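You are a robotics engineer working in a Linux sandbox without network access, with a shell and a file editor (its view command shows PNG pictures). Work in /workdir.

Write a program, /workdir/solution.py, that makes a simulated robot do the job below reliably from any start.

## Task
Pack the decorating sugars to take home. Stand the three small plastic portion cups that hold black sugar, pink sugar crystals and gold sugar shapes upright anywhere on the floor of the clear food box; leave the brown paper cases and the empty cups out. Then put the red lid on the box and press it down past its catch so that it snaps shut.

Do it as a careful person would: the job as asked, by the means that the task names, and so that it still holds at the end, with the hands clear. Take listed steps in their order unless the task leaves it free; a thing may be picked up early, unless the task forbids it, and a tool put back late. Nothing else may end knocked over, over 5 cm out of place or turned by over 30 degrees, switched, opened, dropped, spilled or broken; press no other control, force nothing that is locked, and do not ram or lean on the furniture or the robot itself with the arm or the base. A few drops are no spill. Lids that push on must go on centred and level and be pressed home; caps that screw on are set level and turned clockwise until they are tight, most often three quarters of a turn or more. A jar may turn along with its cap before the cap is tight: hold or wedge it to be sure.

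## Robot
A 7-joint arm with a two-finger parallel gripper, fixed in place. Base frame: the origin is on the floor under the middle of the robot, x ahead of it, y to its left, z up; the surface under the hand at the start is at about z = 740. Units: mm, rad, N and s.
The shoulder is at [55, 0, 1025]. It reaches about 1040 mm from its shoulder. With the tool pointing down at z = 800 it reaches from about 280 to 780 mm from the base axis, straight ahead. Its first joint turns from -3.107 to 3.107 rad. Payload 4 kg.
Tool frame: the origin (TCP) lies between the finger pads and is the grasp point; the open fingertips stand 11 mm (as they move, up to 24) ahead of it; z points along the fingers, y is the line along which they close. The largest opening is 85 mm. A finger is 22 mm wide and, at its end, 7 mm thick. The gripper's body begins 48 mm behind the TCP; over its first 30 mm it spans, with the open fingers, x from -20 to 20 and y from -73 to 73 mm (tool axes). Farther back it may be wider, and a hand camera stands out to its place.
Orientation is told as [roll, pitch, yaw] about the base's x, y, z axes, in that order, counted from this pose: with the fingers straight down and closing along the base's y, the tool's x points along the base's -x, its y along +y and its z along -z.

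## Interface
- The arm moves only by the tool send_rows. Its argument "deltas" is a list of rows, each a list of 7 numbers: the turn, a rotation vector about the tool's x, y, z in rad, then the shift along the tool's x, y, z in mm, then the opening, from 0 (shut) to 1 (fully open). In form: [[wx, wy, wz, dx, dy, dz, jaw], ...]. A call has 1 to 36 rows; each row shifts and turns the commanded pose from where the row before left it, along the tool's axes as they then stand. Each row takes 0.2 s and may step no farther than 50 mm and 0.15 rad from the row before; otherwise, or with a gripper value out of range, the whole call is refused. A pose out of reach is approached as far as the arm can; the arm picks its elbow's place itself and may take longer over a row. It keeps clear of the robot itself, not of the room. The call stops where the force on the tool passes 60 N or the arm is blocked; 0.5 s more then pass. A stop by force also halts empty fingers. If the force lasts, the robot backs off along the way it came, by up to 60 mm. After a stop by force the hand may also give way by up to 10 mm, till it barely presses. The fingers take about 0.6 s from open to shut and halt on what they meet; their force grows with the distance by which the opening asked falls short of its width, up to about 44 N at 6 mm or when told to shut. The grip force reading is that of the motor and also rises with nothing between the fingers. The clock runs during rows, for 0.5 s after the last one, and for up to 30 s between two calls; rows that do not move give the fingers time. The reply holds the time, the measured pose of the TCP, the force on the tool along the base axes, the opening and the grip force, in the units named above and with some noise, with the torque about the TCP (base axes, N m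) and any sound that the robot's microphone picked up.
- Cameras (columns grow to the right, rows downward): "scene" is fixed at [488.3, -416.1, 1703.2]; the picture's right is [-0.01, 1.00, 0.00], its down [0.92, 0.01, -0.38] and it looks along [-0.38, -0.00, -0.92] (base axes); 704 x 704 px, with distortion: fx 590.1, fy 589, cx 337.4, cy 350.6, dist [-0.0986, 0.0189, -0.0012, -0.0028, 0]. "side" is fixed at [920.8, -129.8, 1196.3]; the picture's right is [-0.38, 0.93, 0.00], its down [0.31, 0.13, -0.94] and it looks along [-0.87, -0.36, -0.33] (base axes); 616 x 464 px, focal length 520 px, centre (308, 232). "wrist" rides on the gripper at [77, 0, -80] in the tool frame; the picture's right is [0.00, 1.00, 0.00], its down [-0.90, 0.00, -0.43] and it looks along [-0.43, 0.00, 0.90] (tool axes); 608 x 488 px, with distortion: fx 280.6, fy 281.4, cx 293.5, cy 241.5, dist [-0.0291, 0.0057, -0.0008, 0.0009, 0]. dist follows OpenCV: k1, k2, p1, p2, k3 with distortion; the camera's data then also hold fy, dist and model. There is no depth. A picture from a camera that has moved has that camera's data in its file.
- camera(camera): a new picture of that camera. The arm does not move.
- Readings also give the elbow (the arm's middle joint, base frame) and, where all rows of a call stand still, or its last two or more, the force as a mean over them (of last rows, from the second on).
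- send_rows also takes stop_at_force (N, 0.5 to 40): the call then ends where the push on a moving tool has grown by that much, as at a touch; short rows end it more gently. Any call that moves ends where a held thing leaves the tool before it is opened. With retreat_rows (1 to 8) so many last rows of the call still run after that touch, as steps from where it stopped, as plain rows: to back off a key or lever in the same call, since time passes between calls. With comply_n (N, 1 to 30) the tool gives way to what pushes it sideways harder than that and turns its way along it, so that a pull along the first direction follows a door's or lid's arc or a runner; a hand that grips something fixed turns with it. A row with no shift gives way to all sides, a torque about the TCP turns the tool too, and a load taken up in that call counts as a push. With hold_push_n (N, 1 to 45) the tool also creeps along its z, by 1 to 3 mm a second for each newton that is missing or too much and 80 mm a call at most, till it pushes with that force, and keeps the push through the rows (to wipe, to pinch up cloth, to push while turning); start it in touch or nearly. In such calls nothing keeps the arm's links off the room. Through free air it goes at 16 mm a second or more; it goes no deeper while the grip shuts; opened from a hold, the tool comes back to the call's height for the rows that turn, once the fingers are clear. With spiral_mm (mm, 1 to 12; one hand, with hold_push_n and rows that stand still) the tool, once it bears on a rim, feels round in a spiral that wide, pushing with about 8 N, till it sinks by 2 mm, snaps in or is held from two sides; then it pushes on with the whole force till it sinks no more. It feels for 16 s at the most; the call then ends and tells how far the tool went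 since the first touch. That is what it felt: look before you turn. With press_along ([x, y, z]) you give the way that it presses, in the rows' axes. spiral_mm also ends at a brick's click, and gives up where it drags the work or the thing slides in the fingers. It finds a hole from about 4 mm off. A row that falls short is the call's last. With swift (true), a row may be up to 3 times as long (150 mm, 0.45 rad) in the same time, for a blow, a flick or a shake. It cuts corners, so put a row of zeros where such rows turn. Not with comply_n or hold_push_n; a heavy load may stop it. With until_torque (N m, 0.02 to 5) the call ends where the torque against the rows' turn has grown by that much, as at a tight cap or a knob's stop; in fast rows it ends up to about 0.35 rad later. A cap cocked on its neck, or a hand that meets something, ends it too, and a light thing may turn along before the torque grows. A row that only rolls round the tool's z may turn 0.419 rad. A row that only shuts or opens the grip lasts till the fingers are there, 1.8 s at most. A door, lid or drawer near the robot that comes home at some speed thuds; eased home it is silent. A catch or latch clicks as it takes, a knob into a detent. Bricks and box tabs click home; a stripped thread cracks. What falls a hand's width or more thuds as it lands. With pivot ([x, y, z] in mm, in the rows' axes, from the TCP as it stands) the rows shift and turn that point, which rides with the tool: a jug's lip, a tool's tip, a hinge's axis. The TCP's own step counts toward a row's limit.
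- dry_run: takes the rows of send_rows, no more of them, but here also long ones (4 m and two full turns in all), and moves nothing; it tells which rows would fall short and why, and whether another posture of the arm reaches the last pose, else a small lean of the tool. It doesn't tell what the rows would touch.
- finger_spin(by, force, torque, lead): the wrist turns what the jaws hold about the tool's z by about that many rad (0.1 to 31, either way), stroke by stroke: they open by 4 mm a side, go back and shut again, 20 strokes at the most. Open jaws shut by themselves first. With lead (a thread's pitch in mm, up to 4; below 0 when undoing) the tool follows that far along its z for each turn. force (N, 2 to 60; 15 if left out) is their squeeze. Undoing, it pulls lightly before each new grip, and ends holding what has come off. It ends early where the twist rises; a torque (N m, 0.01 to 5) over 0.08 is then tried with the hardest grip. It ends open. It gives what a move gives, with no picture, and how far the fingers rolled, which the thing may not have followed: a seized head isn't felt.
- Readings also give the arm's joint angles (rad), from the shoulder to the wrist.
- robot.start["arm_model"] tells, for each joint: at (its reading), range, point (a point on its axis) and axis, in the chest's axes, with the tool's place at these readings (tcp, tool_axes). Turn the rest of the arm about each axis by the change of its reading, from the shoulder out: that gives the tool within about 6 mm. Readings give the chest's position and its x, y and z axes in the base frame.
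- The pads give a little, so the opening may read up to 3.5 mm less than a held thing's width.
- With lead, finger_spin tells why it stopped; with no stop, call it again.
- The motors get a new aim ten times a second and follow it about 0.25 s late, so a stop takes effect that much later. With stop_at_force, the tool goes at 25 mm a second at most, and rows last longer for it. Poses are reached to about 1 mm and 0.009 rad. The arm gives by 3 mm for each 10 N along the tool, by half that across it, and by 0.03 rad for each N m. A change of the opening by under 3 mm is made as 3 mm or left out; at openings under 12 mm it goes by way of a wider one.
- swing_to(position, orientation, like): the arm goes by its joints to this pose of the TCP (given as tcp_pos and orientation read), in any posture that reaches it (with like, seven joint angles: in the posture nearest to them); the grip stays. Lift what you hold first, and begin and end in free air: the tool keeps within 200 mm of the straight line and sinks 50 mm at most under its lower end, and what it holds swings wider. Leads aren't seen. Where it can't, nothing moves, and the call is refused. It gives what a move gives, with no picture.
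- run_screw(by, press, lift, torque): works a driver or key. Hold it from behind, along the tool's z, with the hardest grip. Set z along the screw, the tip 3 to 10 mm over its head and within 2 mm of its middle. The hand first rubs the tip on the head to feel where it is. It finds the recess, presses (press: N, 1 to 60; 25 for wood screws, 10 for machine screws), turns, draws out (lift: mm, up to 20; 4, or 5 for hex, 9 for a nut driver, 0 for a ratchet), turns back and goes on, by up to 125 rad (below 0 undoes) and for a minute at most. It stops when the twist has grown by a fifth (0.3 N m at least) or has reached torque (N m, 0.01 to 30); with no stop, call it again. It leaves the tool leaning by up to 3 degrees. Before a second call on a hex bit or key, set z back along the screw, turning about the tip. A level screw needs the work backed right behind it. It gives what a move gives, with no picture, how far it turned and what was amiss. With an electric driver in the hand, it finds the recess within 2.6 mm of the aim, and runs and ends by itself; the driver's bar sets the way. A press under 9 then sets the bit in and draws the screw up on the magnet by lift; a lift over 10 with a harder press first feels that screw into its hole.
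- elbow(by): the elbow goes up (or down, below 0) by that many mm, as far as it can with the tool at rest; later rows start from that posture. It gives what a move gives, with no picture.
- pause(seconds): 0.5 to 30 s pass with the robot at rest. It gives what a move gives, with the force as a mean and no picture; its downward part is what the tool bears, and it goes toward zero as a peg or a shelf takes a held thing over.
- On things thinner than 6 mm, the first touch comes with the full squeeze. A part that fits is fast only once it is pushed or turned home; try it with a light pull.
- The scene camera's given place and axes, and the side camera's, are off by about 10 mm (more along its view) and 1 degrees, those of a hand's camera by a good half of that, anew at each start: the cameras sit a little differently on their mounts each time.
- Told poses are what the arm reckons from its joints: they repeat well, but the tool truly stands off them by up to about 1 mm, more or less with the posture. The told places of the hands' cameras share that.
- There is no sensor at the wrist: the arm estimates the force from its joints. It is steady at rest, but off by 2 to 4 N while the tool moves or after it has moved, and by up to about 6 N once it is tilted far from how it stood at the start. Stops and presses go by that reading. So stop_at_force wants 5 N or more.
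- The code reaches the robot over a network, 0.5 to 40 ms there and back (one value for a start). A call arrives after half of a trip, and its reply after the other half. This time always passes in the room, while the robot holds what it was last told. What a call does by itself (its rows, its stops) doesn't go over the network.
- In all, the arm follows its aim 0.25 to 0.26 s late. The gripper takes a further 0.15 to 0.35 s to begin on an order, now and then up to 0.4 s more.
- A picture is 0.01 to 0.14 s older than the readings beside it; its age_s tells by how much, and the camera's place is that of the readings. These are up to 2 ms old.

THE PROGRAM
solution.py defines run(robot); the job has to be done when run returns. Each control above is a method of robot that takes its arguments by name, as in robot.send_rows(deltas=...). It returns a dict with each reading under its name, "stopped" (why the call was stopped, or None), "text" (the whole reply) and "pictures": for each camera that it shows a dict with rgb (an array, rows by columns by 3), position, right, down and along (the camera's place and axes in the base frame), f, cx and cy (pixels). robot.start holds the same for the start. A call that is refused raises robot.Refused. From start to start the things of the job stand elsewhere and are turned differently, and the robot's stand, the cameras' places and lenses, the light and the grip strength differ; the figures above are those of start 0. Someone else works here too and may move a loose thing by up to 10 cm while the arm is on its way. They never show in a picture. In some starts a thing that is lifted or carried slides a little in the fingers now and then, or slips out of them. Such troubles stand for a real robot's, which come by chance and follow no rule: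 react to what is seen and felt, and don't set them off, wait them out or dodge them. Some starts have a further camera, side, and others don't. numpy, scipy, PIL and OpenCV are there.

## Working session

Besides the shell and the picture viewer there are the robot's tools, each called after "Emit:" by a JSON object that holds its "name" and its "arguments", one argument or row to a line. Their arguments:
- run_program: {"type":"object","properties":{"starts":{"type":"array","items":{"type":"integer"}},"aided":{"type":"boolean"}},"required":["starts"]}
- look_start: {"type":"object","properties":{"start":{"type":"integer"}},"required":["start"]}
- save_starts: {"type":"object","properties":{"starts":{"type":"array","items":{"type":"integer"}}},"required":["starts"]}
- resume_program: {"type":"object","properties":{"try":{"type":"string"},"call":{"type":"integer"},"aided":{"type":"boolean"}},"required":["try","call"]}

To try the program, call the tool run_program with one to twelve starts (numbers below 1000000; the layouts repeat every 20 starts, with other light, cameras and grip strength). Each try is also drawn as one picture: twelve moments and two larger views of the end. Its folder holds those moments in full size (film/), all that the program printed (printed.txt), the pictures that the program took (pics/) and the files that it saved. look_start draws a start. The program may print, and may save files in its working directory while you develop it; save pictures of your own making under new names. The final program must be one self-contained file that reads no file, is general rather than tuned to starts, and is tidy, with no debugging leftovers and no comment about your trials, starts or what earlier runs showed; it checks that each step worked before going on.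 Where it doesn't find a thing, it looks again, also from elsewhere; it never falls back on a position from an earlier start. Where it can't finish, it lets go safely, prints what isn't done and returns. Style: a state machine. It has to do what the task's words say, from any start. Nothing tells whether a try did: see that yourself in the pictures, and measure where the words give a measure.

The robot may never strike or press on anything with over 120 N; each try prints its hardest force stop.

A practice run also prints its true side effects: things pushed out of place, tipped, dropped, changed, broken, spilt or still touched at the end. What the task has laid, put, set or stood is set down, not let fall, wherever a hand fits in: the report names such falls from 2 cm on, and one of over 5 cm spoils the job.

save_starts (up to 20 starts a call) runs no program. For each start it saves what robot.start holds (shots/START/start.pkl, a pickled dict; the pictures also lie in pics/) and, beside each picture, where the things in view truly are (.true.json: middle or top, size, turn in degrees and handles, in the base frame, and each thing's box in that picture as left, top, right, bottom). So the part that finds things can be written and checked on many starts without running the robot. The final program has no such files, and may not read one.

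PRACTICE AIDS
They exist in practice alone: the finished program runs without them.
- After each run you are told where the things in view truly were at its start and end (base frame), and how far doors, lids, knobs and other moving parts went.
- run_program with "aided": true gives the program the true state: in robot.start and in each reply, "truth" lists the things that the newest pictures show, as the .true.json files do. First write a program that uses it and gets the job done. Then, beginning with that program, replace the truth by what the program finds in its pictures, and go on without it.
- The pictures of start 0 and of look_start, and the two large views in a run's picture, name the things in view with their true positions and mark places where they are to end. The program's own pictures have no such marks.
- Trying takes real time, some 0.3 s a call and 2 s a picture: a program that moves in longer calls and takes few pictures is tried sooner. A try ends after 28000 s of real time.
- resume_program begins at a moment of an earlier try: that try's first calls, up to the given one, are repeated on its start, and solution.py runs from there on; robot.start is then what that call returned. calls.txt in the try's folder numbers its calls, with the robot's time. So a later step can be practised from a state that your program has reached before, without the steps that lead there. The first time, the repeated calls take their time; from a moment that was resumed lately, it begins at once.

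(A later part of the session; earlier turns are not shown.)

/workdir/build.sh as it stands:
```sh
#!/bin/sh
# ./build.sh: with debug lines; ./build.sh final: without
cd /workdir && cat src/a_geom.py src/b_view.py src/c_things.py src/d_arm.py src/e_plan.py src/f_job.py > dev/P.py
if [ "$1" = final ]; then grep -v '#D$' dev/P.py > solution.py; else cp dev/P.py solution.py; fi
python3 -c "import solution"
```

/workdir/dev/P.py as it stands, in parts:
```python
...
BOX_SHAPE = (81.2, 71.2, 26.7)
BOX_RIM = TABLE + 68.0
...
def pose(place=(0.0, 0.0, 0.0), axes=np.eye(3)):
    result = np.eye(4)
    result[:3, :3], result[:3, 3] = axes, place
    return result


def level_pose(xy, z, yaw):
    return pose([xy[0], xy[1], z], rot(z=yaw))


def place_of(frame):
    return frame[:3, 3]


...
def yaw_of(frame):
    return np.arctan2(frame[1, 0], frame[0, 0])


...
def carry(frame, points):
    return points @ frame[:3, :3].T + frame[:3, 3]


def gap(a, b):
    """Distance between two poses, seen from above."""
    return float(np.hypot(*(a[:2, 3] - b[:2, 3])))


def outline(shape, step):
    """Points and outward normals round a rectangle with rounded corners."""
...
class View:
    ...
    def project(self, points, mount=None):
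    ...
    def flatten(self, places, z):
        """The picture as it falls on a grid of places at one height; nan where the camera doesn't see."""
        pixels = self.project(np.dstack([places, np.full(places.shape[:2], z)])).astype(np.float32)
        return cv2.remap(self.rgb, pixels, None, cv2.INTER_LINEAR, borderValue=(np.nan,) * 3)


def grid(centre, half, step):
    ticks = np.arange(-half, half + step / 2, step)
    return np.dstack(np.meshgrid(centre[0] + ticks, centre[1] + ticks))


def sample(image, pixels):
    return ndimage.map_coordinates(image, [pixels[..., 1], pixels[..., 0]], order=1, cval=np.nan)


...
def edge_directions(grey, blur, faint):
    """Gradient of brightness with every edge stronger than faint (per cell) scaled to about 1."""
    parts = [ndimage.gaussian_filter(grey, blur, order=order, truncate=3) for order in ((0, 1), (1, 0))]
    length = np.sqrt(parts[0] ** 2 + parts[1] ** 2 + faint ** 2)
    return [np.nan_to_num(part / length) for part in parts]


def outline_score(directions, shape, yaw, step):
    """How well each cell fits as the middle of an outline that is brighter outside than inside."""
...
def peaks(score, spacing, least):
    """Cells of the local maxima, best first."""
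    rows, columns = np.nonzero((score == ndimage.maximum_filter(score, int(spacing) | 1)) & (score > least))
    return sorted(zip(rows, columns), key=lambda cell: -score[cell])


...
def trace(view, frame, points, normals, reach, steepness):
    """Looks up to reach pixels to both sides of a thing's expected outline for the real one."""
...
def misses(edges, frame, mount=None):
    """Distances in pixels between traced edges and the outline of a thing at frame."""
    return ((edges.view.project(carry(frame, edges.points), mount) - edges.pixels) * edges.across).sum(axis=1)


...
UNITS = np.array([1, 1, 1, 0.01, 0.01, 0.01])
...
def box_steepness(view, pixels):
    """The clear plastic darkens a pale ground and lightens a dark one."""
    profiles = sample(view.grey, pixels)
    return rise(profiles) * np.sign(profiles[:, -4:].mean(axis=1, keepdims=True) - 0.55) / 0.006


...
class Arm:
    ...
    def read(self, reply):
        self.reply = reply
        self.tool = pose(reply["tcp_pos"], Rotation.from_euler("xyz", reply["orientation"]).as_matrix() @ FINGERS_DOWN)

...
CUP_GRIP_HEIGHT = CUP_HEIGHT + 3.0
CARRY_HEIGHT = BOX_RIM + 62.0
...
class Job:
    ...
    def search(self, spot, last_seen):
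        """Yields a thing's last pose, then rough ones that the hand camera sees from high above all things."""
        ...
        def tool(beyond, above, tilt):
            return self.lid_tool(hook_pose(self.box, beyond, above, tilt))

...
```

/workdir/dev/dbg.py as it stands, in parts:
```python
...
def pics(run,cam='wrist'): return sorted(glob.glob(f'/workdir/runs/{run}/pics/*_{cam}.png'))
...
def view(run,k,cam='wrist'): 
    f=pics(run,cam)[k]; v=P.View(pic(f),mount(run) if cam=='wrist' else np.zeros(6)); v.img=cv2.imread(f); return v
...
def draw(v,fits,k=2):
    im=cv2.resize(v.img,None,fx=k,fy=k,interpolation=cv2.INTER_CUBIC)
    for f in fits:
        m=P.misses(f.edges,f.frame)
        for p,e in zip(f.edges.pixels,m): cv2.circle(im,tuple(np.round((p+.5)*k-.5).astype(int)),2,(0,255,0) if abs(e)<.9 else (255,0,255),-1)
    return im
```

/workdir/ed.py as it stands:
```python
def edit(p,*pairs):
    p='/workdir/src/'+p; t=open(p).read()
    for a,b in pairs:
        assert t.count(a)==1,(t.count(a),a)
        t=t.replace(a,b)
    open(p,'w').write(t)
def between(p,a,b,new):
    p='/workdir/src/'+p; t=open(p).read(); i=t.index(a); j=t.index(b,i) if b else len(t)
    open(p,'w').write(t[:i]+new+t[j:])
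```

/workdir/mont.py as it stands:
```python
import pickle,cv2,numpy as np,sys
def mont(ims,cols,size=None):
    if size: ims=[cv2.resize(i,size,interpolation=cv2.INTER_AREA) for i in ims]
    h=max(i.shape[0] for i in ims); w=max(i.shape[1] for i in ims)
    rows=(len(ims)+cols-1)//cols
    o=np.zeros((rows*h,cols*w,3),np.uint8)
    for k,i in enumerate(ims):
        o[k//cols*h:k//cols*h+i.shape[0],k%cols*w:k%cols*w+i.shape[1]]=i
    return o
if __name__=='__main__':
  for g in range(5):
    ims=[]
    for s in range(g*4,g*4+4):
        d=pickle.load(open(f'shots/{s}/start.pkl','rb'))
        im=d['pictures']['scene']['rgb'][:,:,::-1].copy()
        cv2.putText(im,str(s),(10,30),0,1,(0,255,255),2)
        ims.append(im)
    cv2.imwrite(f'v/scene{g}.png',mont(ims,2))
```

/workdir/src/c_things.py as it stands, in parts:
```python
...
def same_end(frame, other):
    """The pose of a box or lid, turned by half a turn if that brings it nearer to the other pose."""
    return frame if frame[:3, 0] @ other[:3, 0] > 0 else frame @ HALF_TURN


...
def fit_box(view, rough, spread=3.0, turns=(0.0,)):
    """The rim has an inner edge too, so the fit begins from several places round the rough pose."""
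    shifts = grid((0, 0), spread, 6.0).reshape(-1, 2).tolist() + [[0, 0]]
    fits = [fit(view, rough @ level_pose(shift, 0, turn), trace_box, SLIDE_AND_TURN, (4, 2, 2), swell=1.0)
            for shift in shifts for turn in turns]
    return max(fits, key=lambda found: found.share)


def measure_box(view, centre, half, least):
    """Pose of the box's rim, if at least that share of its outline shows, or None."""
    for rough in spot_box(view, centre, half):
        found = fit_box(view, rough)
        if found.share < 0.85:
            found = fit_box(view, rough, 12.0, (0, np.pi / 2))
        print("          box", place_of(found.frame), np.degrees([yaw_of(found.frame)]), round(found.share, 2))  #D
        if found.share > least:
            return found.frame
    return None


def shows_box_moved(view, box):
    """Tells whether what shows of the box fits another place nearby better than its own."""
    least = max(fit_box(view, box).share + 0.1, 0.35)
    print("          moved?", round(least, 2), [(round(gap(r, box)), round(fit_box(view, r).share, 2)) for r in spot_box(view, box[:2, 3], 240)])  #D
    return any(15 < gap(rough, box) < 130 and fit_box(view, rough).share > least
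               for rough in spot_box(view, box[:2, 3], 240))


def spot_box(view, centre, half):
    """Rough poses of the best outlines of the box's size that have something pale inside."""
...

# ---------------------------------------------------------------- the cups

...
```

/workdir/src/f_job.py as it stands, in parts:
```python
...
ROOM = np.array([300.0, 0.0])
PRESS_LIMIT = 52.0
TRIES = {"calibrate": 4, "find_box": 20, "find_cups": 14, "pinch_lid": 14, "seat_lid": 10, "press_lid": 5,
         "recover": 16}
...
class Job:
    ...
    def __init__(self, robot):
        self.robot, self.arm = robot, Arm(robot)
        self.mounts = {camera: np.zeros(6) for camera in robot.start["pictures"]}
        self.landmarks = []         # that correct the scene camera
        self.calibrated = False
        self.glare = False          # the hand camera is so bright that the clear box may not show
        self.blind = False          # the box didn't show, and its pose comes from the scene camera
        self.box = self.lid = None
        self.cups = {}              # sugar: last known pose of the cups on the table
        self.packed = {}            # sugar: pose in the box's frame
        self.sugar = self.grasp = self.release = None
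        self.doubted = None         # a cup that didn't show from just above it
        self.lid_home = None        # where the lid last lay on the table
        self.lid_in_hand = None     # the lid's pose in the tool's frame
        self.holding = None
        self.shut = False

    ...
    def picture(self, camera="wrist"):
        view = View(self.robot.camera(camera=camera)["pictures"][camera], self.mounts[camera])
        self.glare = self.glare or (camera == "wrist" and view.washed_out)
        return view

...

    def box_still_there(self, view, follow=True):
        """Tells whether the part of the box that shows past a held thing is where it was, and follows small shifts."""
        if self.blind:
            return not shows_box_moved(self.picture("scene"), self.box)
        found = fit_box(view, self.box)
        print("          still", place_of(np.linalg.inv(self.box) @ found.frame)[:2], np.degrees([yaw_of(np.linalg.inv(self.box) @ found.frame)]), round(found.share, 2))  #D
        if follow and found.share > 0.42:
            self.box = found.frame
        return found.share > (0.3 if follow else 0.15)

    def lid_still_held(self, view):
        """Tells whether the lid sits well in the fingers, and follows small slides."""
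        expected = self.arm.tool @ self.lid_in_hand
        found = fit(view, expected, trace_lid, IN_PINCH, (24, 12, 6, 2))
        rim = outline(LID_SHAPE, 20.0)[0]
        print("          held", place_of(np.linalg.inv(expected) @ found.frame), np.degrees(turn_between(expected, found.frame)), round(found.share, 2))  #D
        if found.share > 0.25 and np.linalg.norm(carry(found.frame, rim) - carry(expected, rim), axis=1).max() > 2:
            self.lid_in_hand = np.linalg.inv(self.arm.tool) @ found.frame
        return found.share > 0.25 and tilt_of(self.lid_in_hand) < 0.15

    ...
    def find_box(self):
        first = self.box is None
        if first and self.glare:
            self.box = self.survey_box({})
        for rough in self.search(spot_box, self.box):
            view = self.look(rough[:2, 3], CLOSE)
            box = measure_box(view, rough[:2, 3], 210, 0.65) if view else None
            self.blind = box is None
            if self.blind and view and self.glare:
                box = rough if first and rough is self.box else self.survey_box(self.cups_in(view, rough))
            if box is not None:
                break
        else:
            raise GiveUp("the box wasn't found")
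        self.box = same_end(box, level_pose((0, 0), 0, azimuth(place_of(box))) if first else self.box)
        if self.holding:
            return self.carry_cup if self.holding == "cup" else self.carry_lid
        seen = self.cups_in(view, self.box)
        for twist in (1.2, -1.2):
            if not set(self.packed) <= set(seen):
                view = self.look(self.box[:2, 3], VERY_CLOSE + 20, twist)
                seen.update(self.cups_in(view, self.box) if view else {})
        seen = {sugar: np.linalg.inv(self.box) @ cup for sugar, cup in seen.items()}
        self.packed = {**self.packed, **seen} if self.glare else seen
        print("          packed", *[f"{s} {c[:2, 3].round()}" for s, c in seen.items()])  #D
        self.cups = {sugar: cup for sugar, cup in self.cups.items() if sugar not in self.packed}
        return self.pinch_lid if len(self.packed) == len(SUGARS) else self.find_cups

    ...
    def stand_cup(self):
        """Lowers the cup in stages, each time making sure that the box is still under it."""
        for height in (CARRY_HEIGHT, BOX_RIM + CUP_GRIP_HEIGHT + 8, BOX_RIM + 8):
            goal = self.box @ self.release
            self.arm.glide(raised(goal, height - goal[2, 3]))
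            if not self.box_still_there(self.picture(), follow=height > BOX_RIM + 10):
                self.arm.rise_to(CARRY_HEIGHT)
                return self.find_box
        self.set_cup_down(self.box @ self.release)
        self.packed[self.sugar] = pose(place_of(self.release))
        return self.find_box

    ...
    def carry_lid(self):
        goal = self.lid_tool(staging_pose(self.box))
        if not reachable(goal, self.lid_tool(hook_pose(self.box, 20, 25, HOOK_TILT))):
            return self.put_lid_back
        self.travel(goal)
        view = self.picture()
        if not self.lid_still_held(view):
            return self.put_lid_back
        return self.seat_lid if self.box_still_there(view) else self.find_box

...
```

```bash
cd /workdir && ls runs/036_start7/pics | grep png | sed -n 12,30p | tr '\n' ' '; cat > a.py <<'E'
import sys; sys.path.insert(0,'dev')
from dbg import *
run='036_start7'
ims=[]
box=P.level_pose([390.2,-181.9],808,np.radians(173.3))
for k in range(12,20):
    v=view(run,k); f=P.fit_box(v,box)
    r=P.spot_box(v,box[:2,3],250)
    print(pics(run)[k][-13:],round(f.share,2),v.told[:3,3],[(x[:2,3].round().tolist(),round(np.degrees(P.yaw_of(x)))) for x in r])
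    im=draw(v,[f],1); cv2.putText(im,pics(run)[k][-13:],(5,20),0,0.6,(0,0,255),2); ims.append(im)
cv2.imwrite('v/a.png',mont(ims,3))
E
python a.py
```

```text
021_wrist.png 022_scene.png 025_wrist.png 028_wrist.png 030_wrist.png 042_wrist.png 046_wrist.png 048_wrist.png 052_wrist.png 054_wrist.png 057_wrist.png 058_scene.png 062_wrist.png 064_wrist.png 068_wrist.png 070_wrist.png 072_wrist.png 081_wrist.png 082_scene.png 046_wrist.png 0.48 [ 437.4 -144.9  949.3] []
048_wrist.png 0.65 [ 439.6 -167.7 1059.7] [([404.0, -153.0], 90)]
052_wrist.png 0.84 [ 443.1 -198.7 1186.4] [([386.0, -183.0], 174)]
054_wrist.png 0.83 [ 381.4 -256.1 1060.6] [([386.0, -180.0], 177)]
057_wrist.png 0.32 [ 710.6 -115.3 1061.1] []
062_wrist.png 0.79 [ 384.9 -293.3 1187.9] [([395.0, -186.0], 0), ([599.0, -327.0], 177)]
064_wrist.png 0.79 [ 392.4 -257.  1060.2] [([386.0, -180.0], 174)]
068_wrist.png 0.86 [ 394.6 -233.9  949.6] [([386.0, -180.0], 171)]
```

View /workdir/v/a.png

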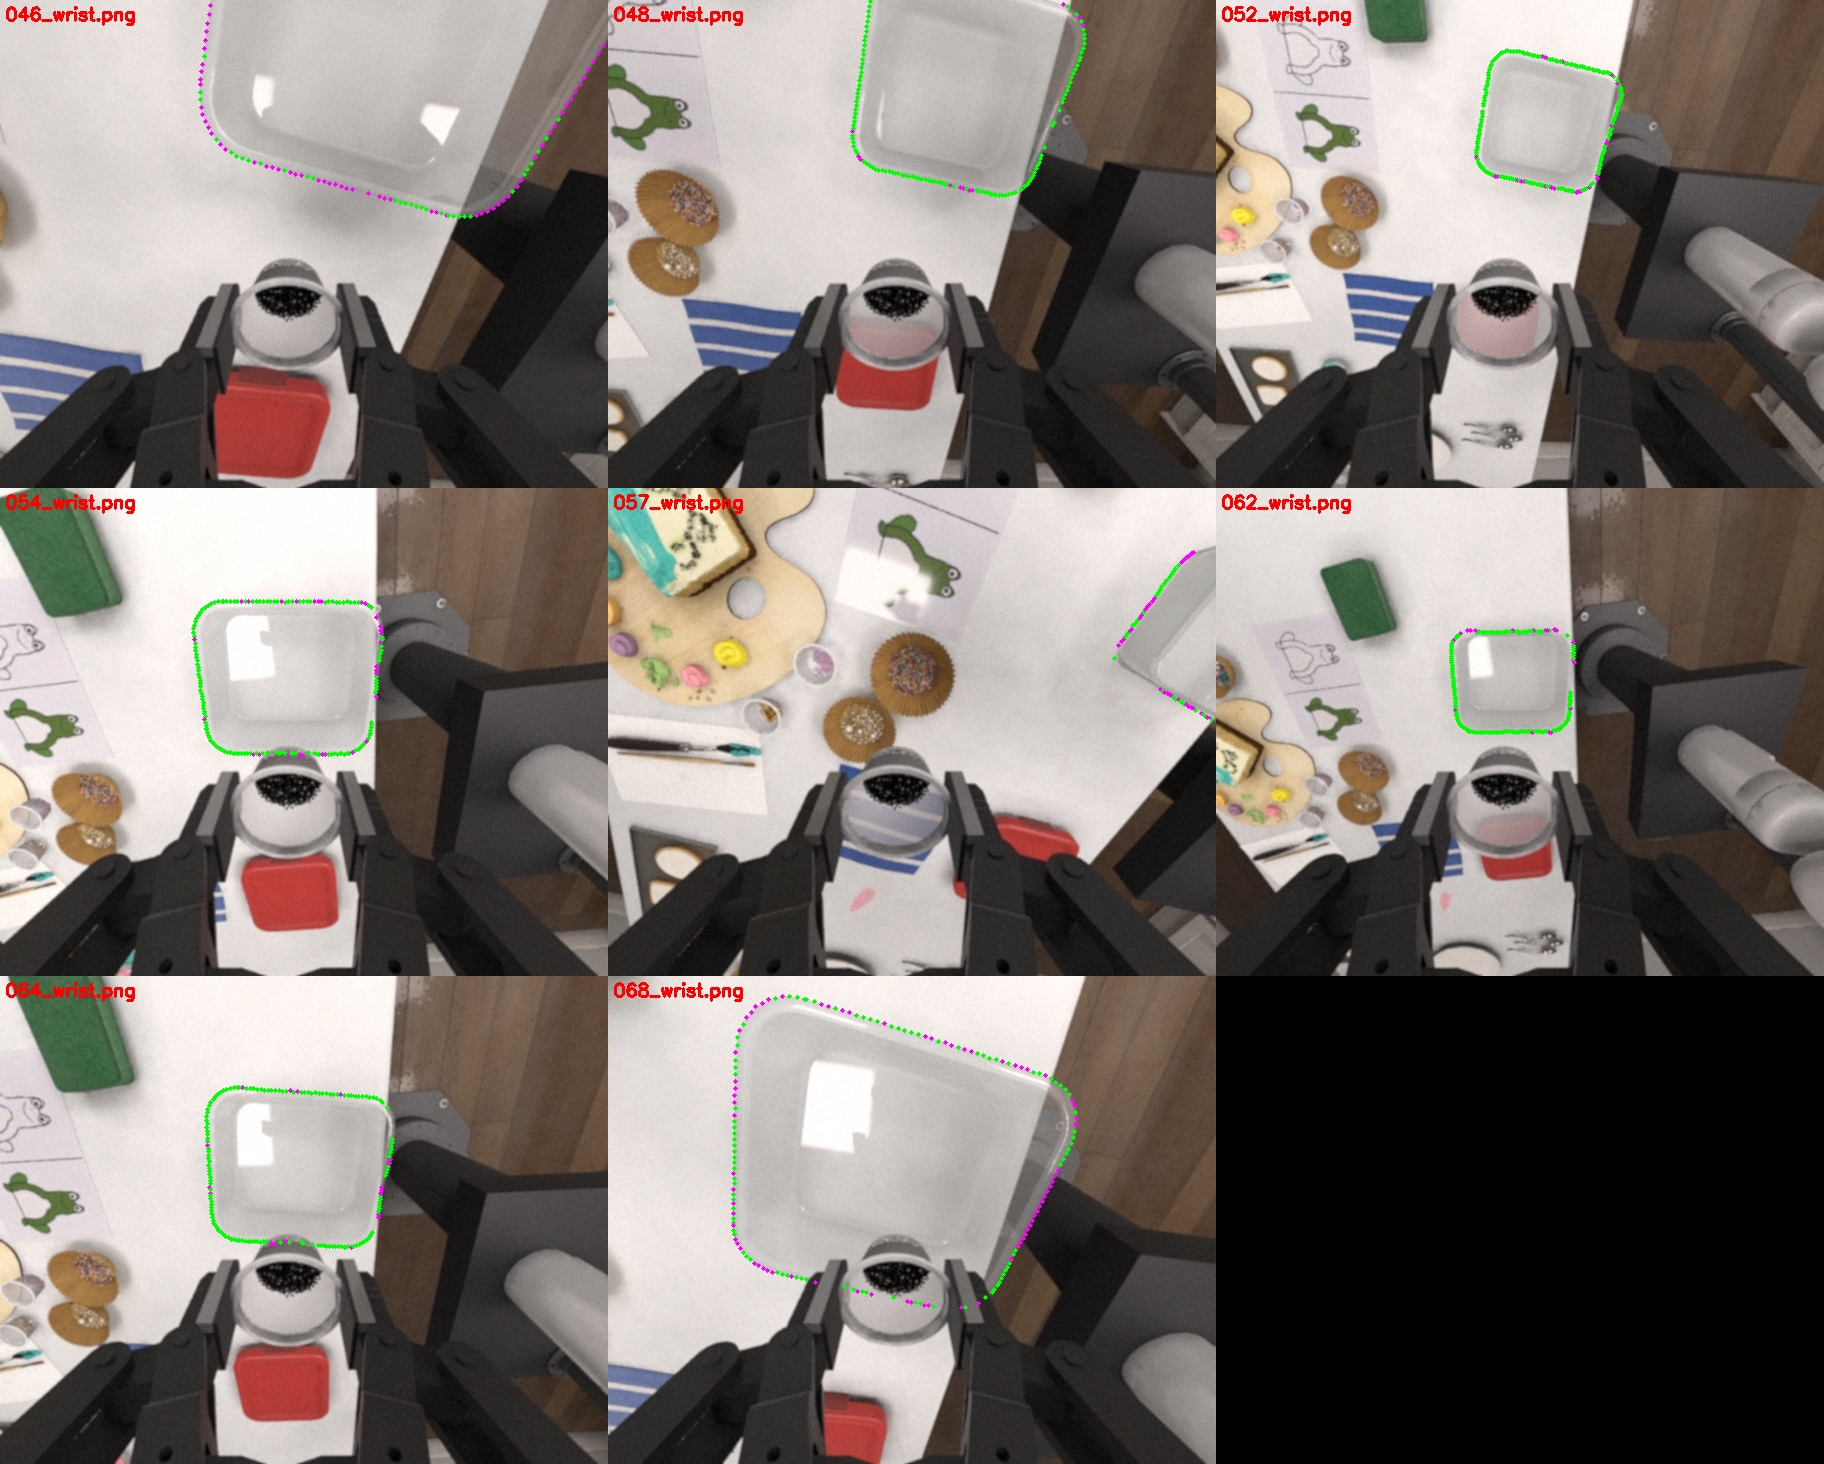

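```bash
cd /workdir && cat > dev/t_still.py <<'E'
import sys,os,time; sys.path.insert(0,'dev')
from dbg import *
from P import *
from multiprocessing import Pool
def visible(v,box):
    px=v.project(carry(box,outline(BOX_SHAPE,3.0)[0]))
    hidden=ndimage.binary_dilation((v.grey<0.3)|(v.red>0.15),iterations=5)
    return np.mean(np.nan_to_num(sample((~hidden).astype(float),px))>.5)
def one(run):
    t=open(f'runs/{run}/printed.txt').read(); m=re.search(r"box \[(.*?)\] \[(.*?)\]",t)
    box=level_pose([float(x) for x in m[1].split()],BOX_RIM,np.radians(float(m[2])))
    rng=np.random.default_rng(0); out=[]
    for k in range(len(pics(run))):
        v=view(run,k); T=tool(v)
        if T[2,3]<885 and gap(T,box)<60:
            f=fit_box(v,box); row=[T[2,3],f.share,visible(v,f.frame)]
            w=[]
            for j in range(6):
                a=rng.uniform(0,7) if j>3 else j*np.pi/2; d=rng.uniform(40,100)
                g=fit_box(v,box@pose([d*np.cos(a),d*np.sin(a),0])); w.append((g.share,g.share/max(visible(v,g.frame),.2)))
            out.append(row+list(np.max(w,axis=0)))
    return run,np.array(out)
if __name__=='__main__':
  with Pool(2) as p:
    for run,o in p.map(one,['028_start8','028_start10','035_start11','035_start15','036_start16','036_start17','036_start30','025_start100']):
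        print(run,' | '.join(f"{r[0]:.0f} {r[1]:.2f} {r[1]/r[2]:.2f} m{r[3]:.2f} {r[4]:.2f}" for r in o))
E
time OMP_NUM_THREADS=1 python dev/t_still.py
```

```text
028_start8 869 0.91 1.02 m0.36 0.60 | 848 0.87 0.99 m0.33 0.55 | 816 0.71 1.32 m0.33 0.75 | 869 0.84 1.03 m0.36 0.82 | 849 0.84 1.09 m0.34 1.39 | 815 0.53 1.22 m0.28 0.97 | 869 0.77 1.29 m0.34 0.93 | 848 0.76 1.33 m0.37 0.83 | 815 0.45 0.88 m0.28 0.82 | 878 0.58 1.21 m0.34 1.28
028_start10 870 0.77 0.99 m0.34 0.64 | 848 0.63 1.20 m0.35 1.29 | 815 0.53 1.38 m0.26 0.82 | 870 0.83 0.99 m0.26 0.43 | 848 0.81 1.07 m0.31 0.50 | 815 0.31 1.07 m0.19 0.47 | 869 0.76 1.33 m0.26 0.52 | 848 0.72 1.31 m0.32 1.18 | 815 0.58 1.34 m0.20 0.79 | 878 0.56 1.22 m0.25 1.26
035_start11 870 0.83 1.09 m0.42 0.72 | 849 0.73 1.05 m0.34 0.89 | 815 0.49 0.98 m0.30 0.84 | 870 0.78 0.99 m0.34 0.61 | 848 0.77 1.11 m0.29 0.63 | 816 0.78 1.19 m0.25 0.72 | 870 0.57 1.16 m0.29 1.13 | 849 0.55 1.15 m0.35 0.97 | 815 0.50 1.12 m0.25 0.79 | 877 0.59 1.30 m0.36 1.82
035_start15 869 0.77 1.05 m0.35 1.32 | 848 0.70 1.10 m0.32 0.84 | 816 0.45 0.92 m0.22 0.68 | 870 0.87 1.04 m0.28 0.52 | 848 0.80 1.03 m0.26 0.51 | 815 0.72 0.94 m0.24 0.58 | 868 0.51 1.11 m0.27 0.76 | 849 0.49 1.09 m0.29 0.63 | 815 0.43 1.05 m0.23 0.55 | 878 0.52 1.10 m0.39 1.95
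036_start16 869 0.77 1.02 m0.28 0.45 | 848 0.71 1.12 m0.24 0.66 | 816 0.49 1.16 m0.17 0.54 | 870 0.71 1.16 m0.21 0.53 | 848 0.53 1.16 m0.19 0.34 | 815 0.43 1.04 m0.25 0.45 | 869 0.74 1.14 m0.27 0.39 | 848 0.51 0.96 m0.21 0.53 | 815 0.38 0.85 m0.16 0.60 | 876 0.49 1.98 m0.20 0.73
036_start17 869 0.78 1.21 m0.33 0.58 | 849 0.79 1.35 m0.30 0.76 | 815 0.54 1.13 m0.27 0.66 | 869 0.91 1.11 m0.23 0.43 | 848 0.84 1.10 m0.24 0.47 | 815 0.56 0.99 m0.21 0.58 | 869 0.75 1.05 m0.25 0.57 | 848 0.53 0.77 m0.29 0.63 | 816 0.42 0.95 m0.21 0.53 | 876 0.53 1.49 m0.25 0.98
036_start30 869 0.84 1.07 m0.41 0.74 | 849 0.68 1.11 m0.36 1.29 | 816 0.52 1.29 m0.34 1.35 | 869 0.87 1.02 m0.32 0.50 | 849 0.81 0.97 m0.37 0.60 | 815 0.77 1.24 m0.31 0.69 | 869 0.81 1.39 m0.32 0.76 | 849 0.74 1.35 m0.37 1.37 | 815 0.48 1.14 m0.26 1.05 | 877 0.57 1.20 m0.36 1.82
025_start100 869 0.87 1.31 m0.27 0.43 | 848 0.84 1.33 m0.25 0.42 | 815 0.74 1.21 m0.19 0.44 | 870 0.52 1.36 m0.19 0.66 | 848 0.55 1.37 m0.15 0.66 | 815 0.43 1.17 m0.15 0.50 | 869 0.71 1.35 m0.23 0.63 | 849 0.53 1.04 m0.27 0.55 | 815 0.46 1.10 m0.15 0.55 | 877 0.47 1.84 m0.27 1.34
real	0m57.307s
user	1m49.405s
sys	0m0.537s
```

```bash
cd /workdir && cat > a.py <<'E'
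from ed import *
between('c_things.py','def shows_box_moved','# ---------------------------------------------------------------- the cups','''def box_scores(view, centre, half, yaws):
    """Places, and for each yaw how well the box's outline fits round them with something pale inside."""
    step = 3.0
    fine = grid(centre, half, step / 2)
    places, rgb = fine[::2, ::2], cv2.GaussianBlur(view.flatten(fine, BOX_RIM), (3, 3), 0)[::2, ::2]
    grey = rgb.mean(axis=2)
    coloured = np.ptp(rgb, axis=2) > 0.2
    usable = ~ndimage.binary_dilation(coloured | (np.abs(grey - 0.55) < 0.08))
    sign = np.sign(np.nan_to_num(grey) - 0.55) * usable
    directions = [part * sign for part in edge_directions(grey, 0.7, 0.008)]
    pale = cv2.blur(((grey > 0.55) & ~coloured).astype(np.float32), (int(110 / step),) * 2)
    scores = np.array([outline_score(directions, BOX_SHAPE, yaw, step) for yaw in yaws])
    return places, scores * np.clip(pale / 0.4, 0, 1)


def spot_box(view, centre, half):
    """Rough poses of the best outlines of the box's size."""
    yaws = np.radians(np.arange(0, 180, 3))
    places, scores = box_scores(view, centre, half, yaws)
    cells = peaks(scores.max(axis=0), 66, 0.42)
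    return [level_pose(places[cell], BOX_RIM, yaws[scores[:, cell[0], cell[1]].argmax()]) for cell in cells[:3]]


def box_evidence(view, box):
    """How well what shows of the box fits its pose, and how well the best other place nearby."""
    places, (score,) = box_scores(view, box[:2, 3], 240, [yaw_of(box)])
    distance = np.linalg.norm(places - box[:2, 3], axis=2)
    return score[distance < 7].max(), score[(distance > 18) & (distance < 120)].max()


''')
E
python a.py; ./build.sh; cat > dev/t_still.py <<'E'
import sys,os,time; sys.path.insert(0,'dev')
from dbg import *
from P import *
from multiprocessing import Pool
def one(run):
    t=open(f'runs/{run}/printed.txt').read(); m=re.search(r"box \[(.*?)\] \[(.*?)\]",t)
    box=level_pose([float(x) for x in m[1].split()],BOX_RIM,np.radians(float(m[2])))
    rng=np.random.default_rng(0); out=[]
    cam='scene' if run=='036_start5' else 'wrist'
    for k in range(len(pics(run,cam))):
        v=view(run,k,cam); T=tool(v)
        if cam=='scene': v.mount=np.array([5.2,-24.2,-29.4,-0.8,-0.4,0.3])*UNITS
        if (cam=='scene' and k>2) or (T[2,3]<885 and gap(T,box)<60):
            row=[T[2,3],*box_evidence(v,box)]
            w=[]
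            for j in range(8):
                a=rng.uniform(0,7) if j>3 else j*np.pi/2; d=rng.uniform(40,100)
                w.append(box_evidence(v,box@pose([d*np.cos(a),d*np.sin(a),0]))[0])
            out.append(row+[max(w)])
    return run,np.array(out)
if __name__=='__main__':
  with Pool(2) as p:
    for run,o in p.map(one,['028_start8','028_start10','035_start11','035_start13','035_start14','035_start15','036_start16','036_start17','036_start30','025_start100','025_start101','025_start6','021_start103','021_start104','028_start7','036_start5','028_start9','035_start12','036_start7','021_start100']):
        print(run,' | '.join(f"{r[0]%1000:.0f} "+' '.join(f"{100*x:.0f}" for x in r[1:]) for r in o))
E
time OMP_NUM_THREADS=1 python dev/t_still.py
```

```text
028_start8 869 76 45 41 | 848 62 38 33 | 816 48 37 27 | 869 62 60 31 | 849 52 53 31 | 815 36 37 23 | 869 58 45 28 | 848 59 46 35 | 815 30 35 28 | 878 44 42 30
028_start10 870 49 39 33 | 848 39 44 26 | 815 40 36 19 | 870 57 41 35 | 848 58 39 28 | 815 24 23 15 | 869 50 48 30 | 848 48 43 23 | 815 52 46 24 | 878 47 32 23
035_start11 870 63 44 30 | 849 66 43 31 | 815 34 28 17 | 870 63 40 38 | 848 63 42 41 | 816 58 40 29 | 870 57 55 23 | 849 50 41 22 | 815 32 25 23 | 877 45 40 30
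035_start13 870 70 48 45 | 848 66 44 34 | 815 54 48 23 | 870 74 47 37 | 848 78 47 34 | 816 64 41 30 | 870 60 54 35 | 848 60 51 27 | 815 55 44 28 | 877 41 44 43
035_start14 870 72 49 47 | 848 60 45 41 | 815 52 42 33 | 869 73 46 36 | 848 68 45 31 | 816 55 45 29 | 870 55 45 32 | 848 58 48 19 | 816 36 34 17 | 877 34 35 27
035_start15 869 70 49 32 | 848 61 49 30 | 816 47 38 19 | 870 81 49 37 | 848 71 49 44 | 815 71 48 36 | 868 44 42 31 | 849 50 43 17 | 815 23 21 12 | 878 46 29 24
036_start16 869 57 38 38 | 848 52 39 30 | 816 28 30 29 | 870 57 35 19 | 848 50 30 27 | 815 45 35 34 | 869 61 47 23 | 848 41 32 22 | 815 21 31 18 | 876 29 28 10
036_start17 869 59 50 36 | 849 58 49 27 | 815 47 44 24 | 869 78 46 32 | 848 77 46 37 | 815 53 40 23 | 869 66 43 30 | 848 48 38 22 | 816 42 25 14 | 876 44 34 21
036_start30 869 50 43 26 | 849 30 43 25 | 816 34 33 22 | 869 56 45 29 | 849 61 43 34 | 815 42 48 31 | 869 55 49 35 | 849 51 52 25 | 815 41 43 27 | 877 50 30 28
025_start100 869 68 38 32 | 848 70 40 39 | 815 60 35 27 | 870 61 41 23 | 848 48 32 33 | 815 39 28 27 | 869 71 54 28 | 849 46 48 21 | 815 31 33 20 | 877 35 27 23
025_start101 869 75 45 29 | 849 67 45 37 | 816 50 46 25 | 870 58 41 30 | 848 52 33 34 | 815 39 34 30 | 869 53 56 35 | 849 55 49 32 | 815 48 43 25 | 877 46 28 23
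025_start6 870 65 45 26 | 848 43 39 23 | 816 58 39 26 | 870 69 48 31 | 849 61 41 33 | 815 23 37 21 | 870 65 44 22 | 848 56 47 20 | 815 35 33 20 | 879 42 29 25
021_start103 870 74 52 39 | 870 60 50 38 | 869 53 54 34 | 877 42 38 24
021_start104 868 58 38 25 | 871 69 41 29 | 871 69 52 27 | 877 35 26 15
028_start7 870 80 41 35 | 849 64 40 41 | 815 48 33 26
036_start5 617 63 54 37 | 617 66 46 42 | 617 65 45 32 | 617 66 37 31 | 617 82 52 41 | 617 58 37 32 | 617 57 38 15 | 617 52 39 15 | 617 82 58 41 | 617 33 44 38 | 617 35 40 26 | 617 35 43 41 | 617 83 58 58 | 617 1 33 28
028_start9 870 68 45 28 | 848 26 38 25 | 870 6 55 51 | 848 8 56 27 | 816 21 48 33
035_start12 868 20 45 23
036_start7 870 7 34 22
021_start100 870 70 36 32 | 822 11 28 13 | 822 12 28 18 | 821 11 28 22 | 822 12 29 16 | 822 12 29 20 | 822 13 28 13 | 822 13 29 19 | 822 12 28 21 | 821 12 28 19 | 822 12 28 15 | 822 13 28 22 | 823 13 29 29 | 822 12 29 20
real	0m39.666s
user	1m8.561s
sys	0m1.648s
```

```bash
cd /workdir && cat > dev/t_still.py <<'E'
import sys,os,time,pickle; sys.path.insert(0,'dev')
from dbg import *
from P import *
from multiprocessing import Pool
def ev(v,box):
    f=fit_box(v,box); o=[]
    for thr in (1,1.5,2.5):
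        def steep(view,pixels):
            s=box_steepness(view,pixels); bad=~np.isfinite(s)
            s=ndimage.median_filter(np.nan_to_num(s),(7,1),mode='wrap'); s[bad]=np.nan
            return s/thr
        pts,nrm=outline(BOX_SHAPE,3.0)
        e=trace(v,f.frame,pts,nrm,3,steep)
        ok=np.abs(misses(e,f.frame))<1.2; p=e.points[ok]
        a=np.abs(p[:,0])>BOX_SHAPE[0]-8; b=np.abs(p[:,1])>BOX_SHAPE[1]-8
        o.append(min(a.sum(),b.sum())*3)
    return o
def one(run):
    t=open(f'runs/{run}/printed.txt').read(); m=re.search(r"box \[(.*?)\] \[(.*?)\]",t)
    box=level_pose([float(x) for x in m[1].split()],BOX_RIM,np.radians(float(m[2])))
    rng=np.random.default_rng(0); out=[]
    for k in range(len(pics(run))):
        v=view(run,k); T=tool(v)
        if (T[2,3]<885 and gap(T,box)<60):
            w=[]
            for j in range(6):
                a=rng.uniform(0,7) if j>3 else j*np.pi/2; d=rng.uniform(40,100)
                w.append(ev(v,box@pose([d*np.cos(a),d*np.sin(a),0])))
            out.append((T[2,3],ev(v,box),w))
    return run,out
if __name__=='__main__':
  with Pool(2) as p:
    R=p.map(one,['028_start8','028_start10','035_start11','035_start13','035_start14','035_start15','036_start16','036_start17','036_start30','025_start100','025_start101','025_start6','028_start7','028_start9','035_start12','036_start7','021_start100'])
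  for name,lo,hi in (('lid',874,890),('hover',860,874),('rim',840,860),('in',800,840)):
    rows=[r for run,o in R[:-4] for r in o if lo<r[0]<hi]
    t=np.array([r[1] for r in rows]); w=np.array([x for r in rows for x in r[2]])
    print(name,len(t)); print(np.percentile(t,[0,5,20,50],axis=0).T.round().tolist(),np.percentile(w,[50,80,95,100],axis=0).T.round().tolist())
  for run,o in R[-4:]: print(run,[(round(r[0]),[int(x) for x in r[1]]) for r in o[:4]])
E
time OMP_NUM_THREADS=1 python dev/t_still.py
```

```text
lid 12
[[129.0, 131.0, 135.0, 136.0], [117.0, 125.0, 135.0, 135.0], [90.0, 113.0, 135.0, 135.0]] [[15.0, 36.0, 68.0, 105.0], [3.0, 17.0, 45.0, 57.0], [0.0, 12.0, 39.0, 48.0]]
hover 37
[[132.0, 135.0, 145.0, 189.0], [132.0, 134.0, 145.0, 189.0], [132.0, 134.0, 145.0, 186.0]] [[18.0, 39.0, 54.0, 93.0], [9.0, 24.0, 48.0, 81.0], [3.0, 21.0, 42.0, 69.0]]
rim 37
[[108.0, 108.0, 135.0, 144.0], [105.0, 108.0, 135.0, 144.0], [99.0, 108.0, 133.0, 141.0]] [[15.0, 30.0, 51.0, 72.0], [6.0, 18.0, 39.0, 60.0], [0.0, 15.0, 36.0, 54.0]]
in 37
[[30.0, 33.0, 58.0, 84.0], [21.0, 29.0, 51.0, 84.0], [21.0, 27.0, 44.0, 81.0]] [[9.0, 21.0, 33.0, 57.0], [0.0, 12.0, 24.0, 51.0], [0.0, 6.0, 21.0, 51.0]]
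028_start9 [(870, [165, 165, 165]), (848, [9, 9, 9]), (870, [51, 39, 24]), (848, [6, 6, 3])]
035_start12 [(868, [0, 0, 0])]
036_start7 [(870, [24, 0, 0])]
021_start100 [(870, [219, 216, 210]), (822, [0, 0, 0]), (822, [0, 0, 0]), (821, [0, 0, 0])]
real	1m44.421s
user	3m20.011s
sys	0m0.401s
```

```bash
cd /workdir && cat > a.py <<'E'
from ed import *
between('c_things.py','def measure_box','# ---------------------------------------------------------------- the cups','''def spot_box(view, centre, half):
    """Rough poses of the best outlines of the box's size that have something pale inside."""
    step = 3.0
    fine = grid(centre, half, step / 2)
    places, rgb = fine[::2, ::2], cv2.GaussianBlur(view.flatten(fine, BOX_RIM), (3, 3), 0)[::2, ::2]
    grey = rgb.mean(axis=2)
    coloured = np.ptp(rgb, axis=2) > 0.2
    usable = ~ndimage.binary_dilation(coloured | (np.abs(grey - 0.55) < 0.08))
    sign = np.sign(np.nan_to_num(grey) - 0.55) * usable
    directions = [part * sign for part in edge_directions(grey, 0.7, 0.008)]
    pale = cv2.blur(((grey > 0.55) & ~coloured).astype(np.float32), (int(110 / step),) * 2)
    yaws = np.radians(np.arange(0, 180, 3))
    scores = np.array([outline_score(directions, BOX_SHAPE, yaw, step) for yaw in yaws])
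    cells = peaks(scores.max(axis=0) * np.clip(pale / 0.4, 0, 1), 200 / step, 0.42)
    return [level_pose(places[cell], BOX_RIM, yaws[scores[:, cell[0], cell[1]].argmax()]) for cell in cells[:3]]


def measure_box(view, centre, half, least):
    """Pose of the box's rim, if at least that share of its outline shows, or None."""
    for rough in spot_box(view, centre, half):
        found = fit_box(view, rough)
        for spread, turns in ((6.0, (-0.07, 0.07)), (12.0, (0, np.pi / 2))):
            if found.share < 0.85:
                found = max(found, fit_box(view, rough, spread, turns), key=lambda option: option.share)
        print("          box", place_of(found.frame), np.degrees([yaw_of(found.frame)]), round(found.share, 2))  #D
        if found.share > least:
            return found.frame
    return None


def rim_in_sight(view, box):
    """Length of unbroken rim that shows at the box's ends or at its sides, whichever is less.

    Both count, because a box that has slid along its sides still fits them.
    """
    def steepness(view, pixels):
        return ndimage.median_filter(np.nan_to_num(box_steepness(view, pixels)), (7, 1), mode="wrap") / 1.5

    step = 3.0
    edges = trace(view, box, *outline(BOX_SHAPE, step), 3, steepness)
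    points = edges.points[np.abs(misses(edges, box)) < 1.2]
    return step * (np.abs(points[:, :2]) + 8 > BOX_SHAPE[:2]).sum(axis=0).min()


''')
E
python a.py; ./build.sh; cat > a.py <<'E'
import sys,time; sys.path.insert(0,'dev')
from dbg import *
from P import *
run='036_start7'
for k in range(13,20):
    v=view(run,k); t=time.time(); measure_box(v,[390,-182],210,.65); print(k,round(time.time()-t,1))
run='036_start5'
box=level_pose([414.5,-93.5],808,np.radians(163.2)); rng=np.random.default_rng(0)
for k in range(2,len(pics(run,'scene'))):
    v=view(run,k,'scene'); v.mount=np.array([5.2,-24.2,-29.4,-0.8,-0.4,0.3])*UNITS
    w=[]
    for j in range(8):
        a=rng.uniform(0,7) if j>3 else j*np.pi/2; d=rng.uniform(40,100)
        w.append(int(rim_in_sight(v,fit_box(v,box@pose([d*np.cos(a),d*np.sin(a),0])).frame)))
    print(k,rim_in_sight(v,fit_box(v,box).frame),w)
E
python a.py
```

```text
          box [ 398.73 -151.3   808.  ] [84.84] 0.38
13 3.3
          box [ 391.7  -181.98  808.  ] [173.38] 0.83
14 2.5
          box [ 391.05 -182.1   808.  ] [173.42] 0.82
15 2.8
16 0.2
          box [ 391.4  -181.78  808.  ] [173.53] 0.82
17 2.6
          box [ 390.53 -181.95  808.  ] [173.41] 0.79
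18 2.9
          box [ 390.83 -181.9   808.  ] [173.35] 0.86
19 0.3
2 57.0 [18, 27, 18, 18, 0, 0, 0, 21]
3 135.0 [42, 48, 0, 6, 39, 27, 57, 24]
4 150.0 [30, 96, 39, 0, 39, 57, 30, 33]
5 36.0 [42, 12, 18, 42, 36, 39, 39, 84]
6 48.0 [18, 42, 30, 12, 90, 18, 24, 36]
7 144.0 [12, 30, 0, 24, 30, 15, 0, 0]
8 54.0 [60, 24, 0, 48, 30, 3, 57, 3]
9 54.0 [36, 45, 12, 33, 27, 24, 27, 3]
10 111.0 [69, 45, 21, 33, 39, 45, 30, 21]
11 150.0 [30, 21, 3, 9, 12, 27, 24, 30]
12 102.0 [51, 12, 36, 42, 6, 45, 3, 39]
13 102.0 [42, 27, 12, 30, 36, 27, 6, 96]
14 90.0 [57, 42, 9, 30, 18, 15, 12, 21]
15 135.0 [33, 39, 51, 36, 18, 0, 30, 33]
16 81.0 [51, 27, 36, 69, 18, 51, 69, 33]
```

```bash
cd /workdir && cat > a.py <<'E'
from ed import *
between('f_job.py','    def box_still_there','    def lid_still_held','''    def box_still_there(self, view, least):
        """Tells whether that much rim shows past a held thing where the box was, and follows small shifts."""
        if self.blind:
            view, least = self.picture("scene"), min(least, 45)
        found = fit_box(view, self.box)
        length = rim_in_sight(view, found.frame)
        print("          still", place_of(np.linalg.inv(self.box) @ found.frame)[:2], round(found.share, 2), length)  #D
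        if length > MUCH_RIM and found.share > 0.42 and not self.blind:
            self.box = found.frame
        return length > least or self.false_alarm

''')
edit('f_job.py',
('PRESS_LIMIT = 52.0\n','MUCH_RIM, SOME_RIM = 85.0, 12.0     # of the box, that show past the hand from above it and from inside it\nPRESS_LIMIT = 52.0\n'),
('''        self.box = self.lid = None
''','''        self.false_alarm = False    # the box seemed to have moved under the held thing, but it hadn't
        self.box = self.lid = None
'''),
('''        self.box = same_end(box, level_pose''','''        self.false_alarm = self.holding is not None and gap(box, self.box) < 6
        self.box = same_end(box, level_pose'''),
('''        for height in (CARRY_HEIGHT, BOX_RIM + CUP_GRIP_HEIGHT + 8, BOX_RIM + 8):
''','''        for height, least in ((CARRY_HEIGHT, MUCH_RIM), (BOX_RIM + CUP_GRIP_HEIGHT + 8, MUCH_RIM),
                              (BOX_RIM + 8, SOME_RIM)):
'''),
('self.box_still_there(self.picture(), follow=height > BOX_RIM + 10)','self.box_still_there(self.picture(), least)'),
('self.box_still_there(view) else','self.box_still_there(view, MUCH_RIM) else'),
)
E
python a.py; ./build.sh
```

```text
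(no output)
```

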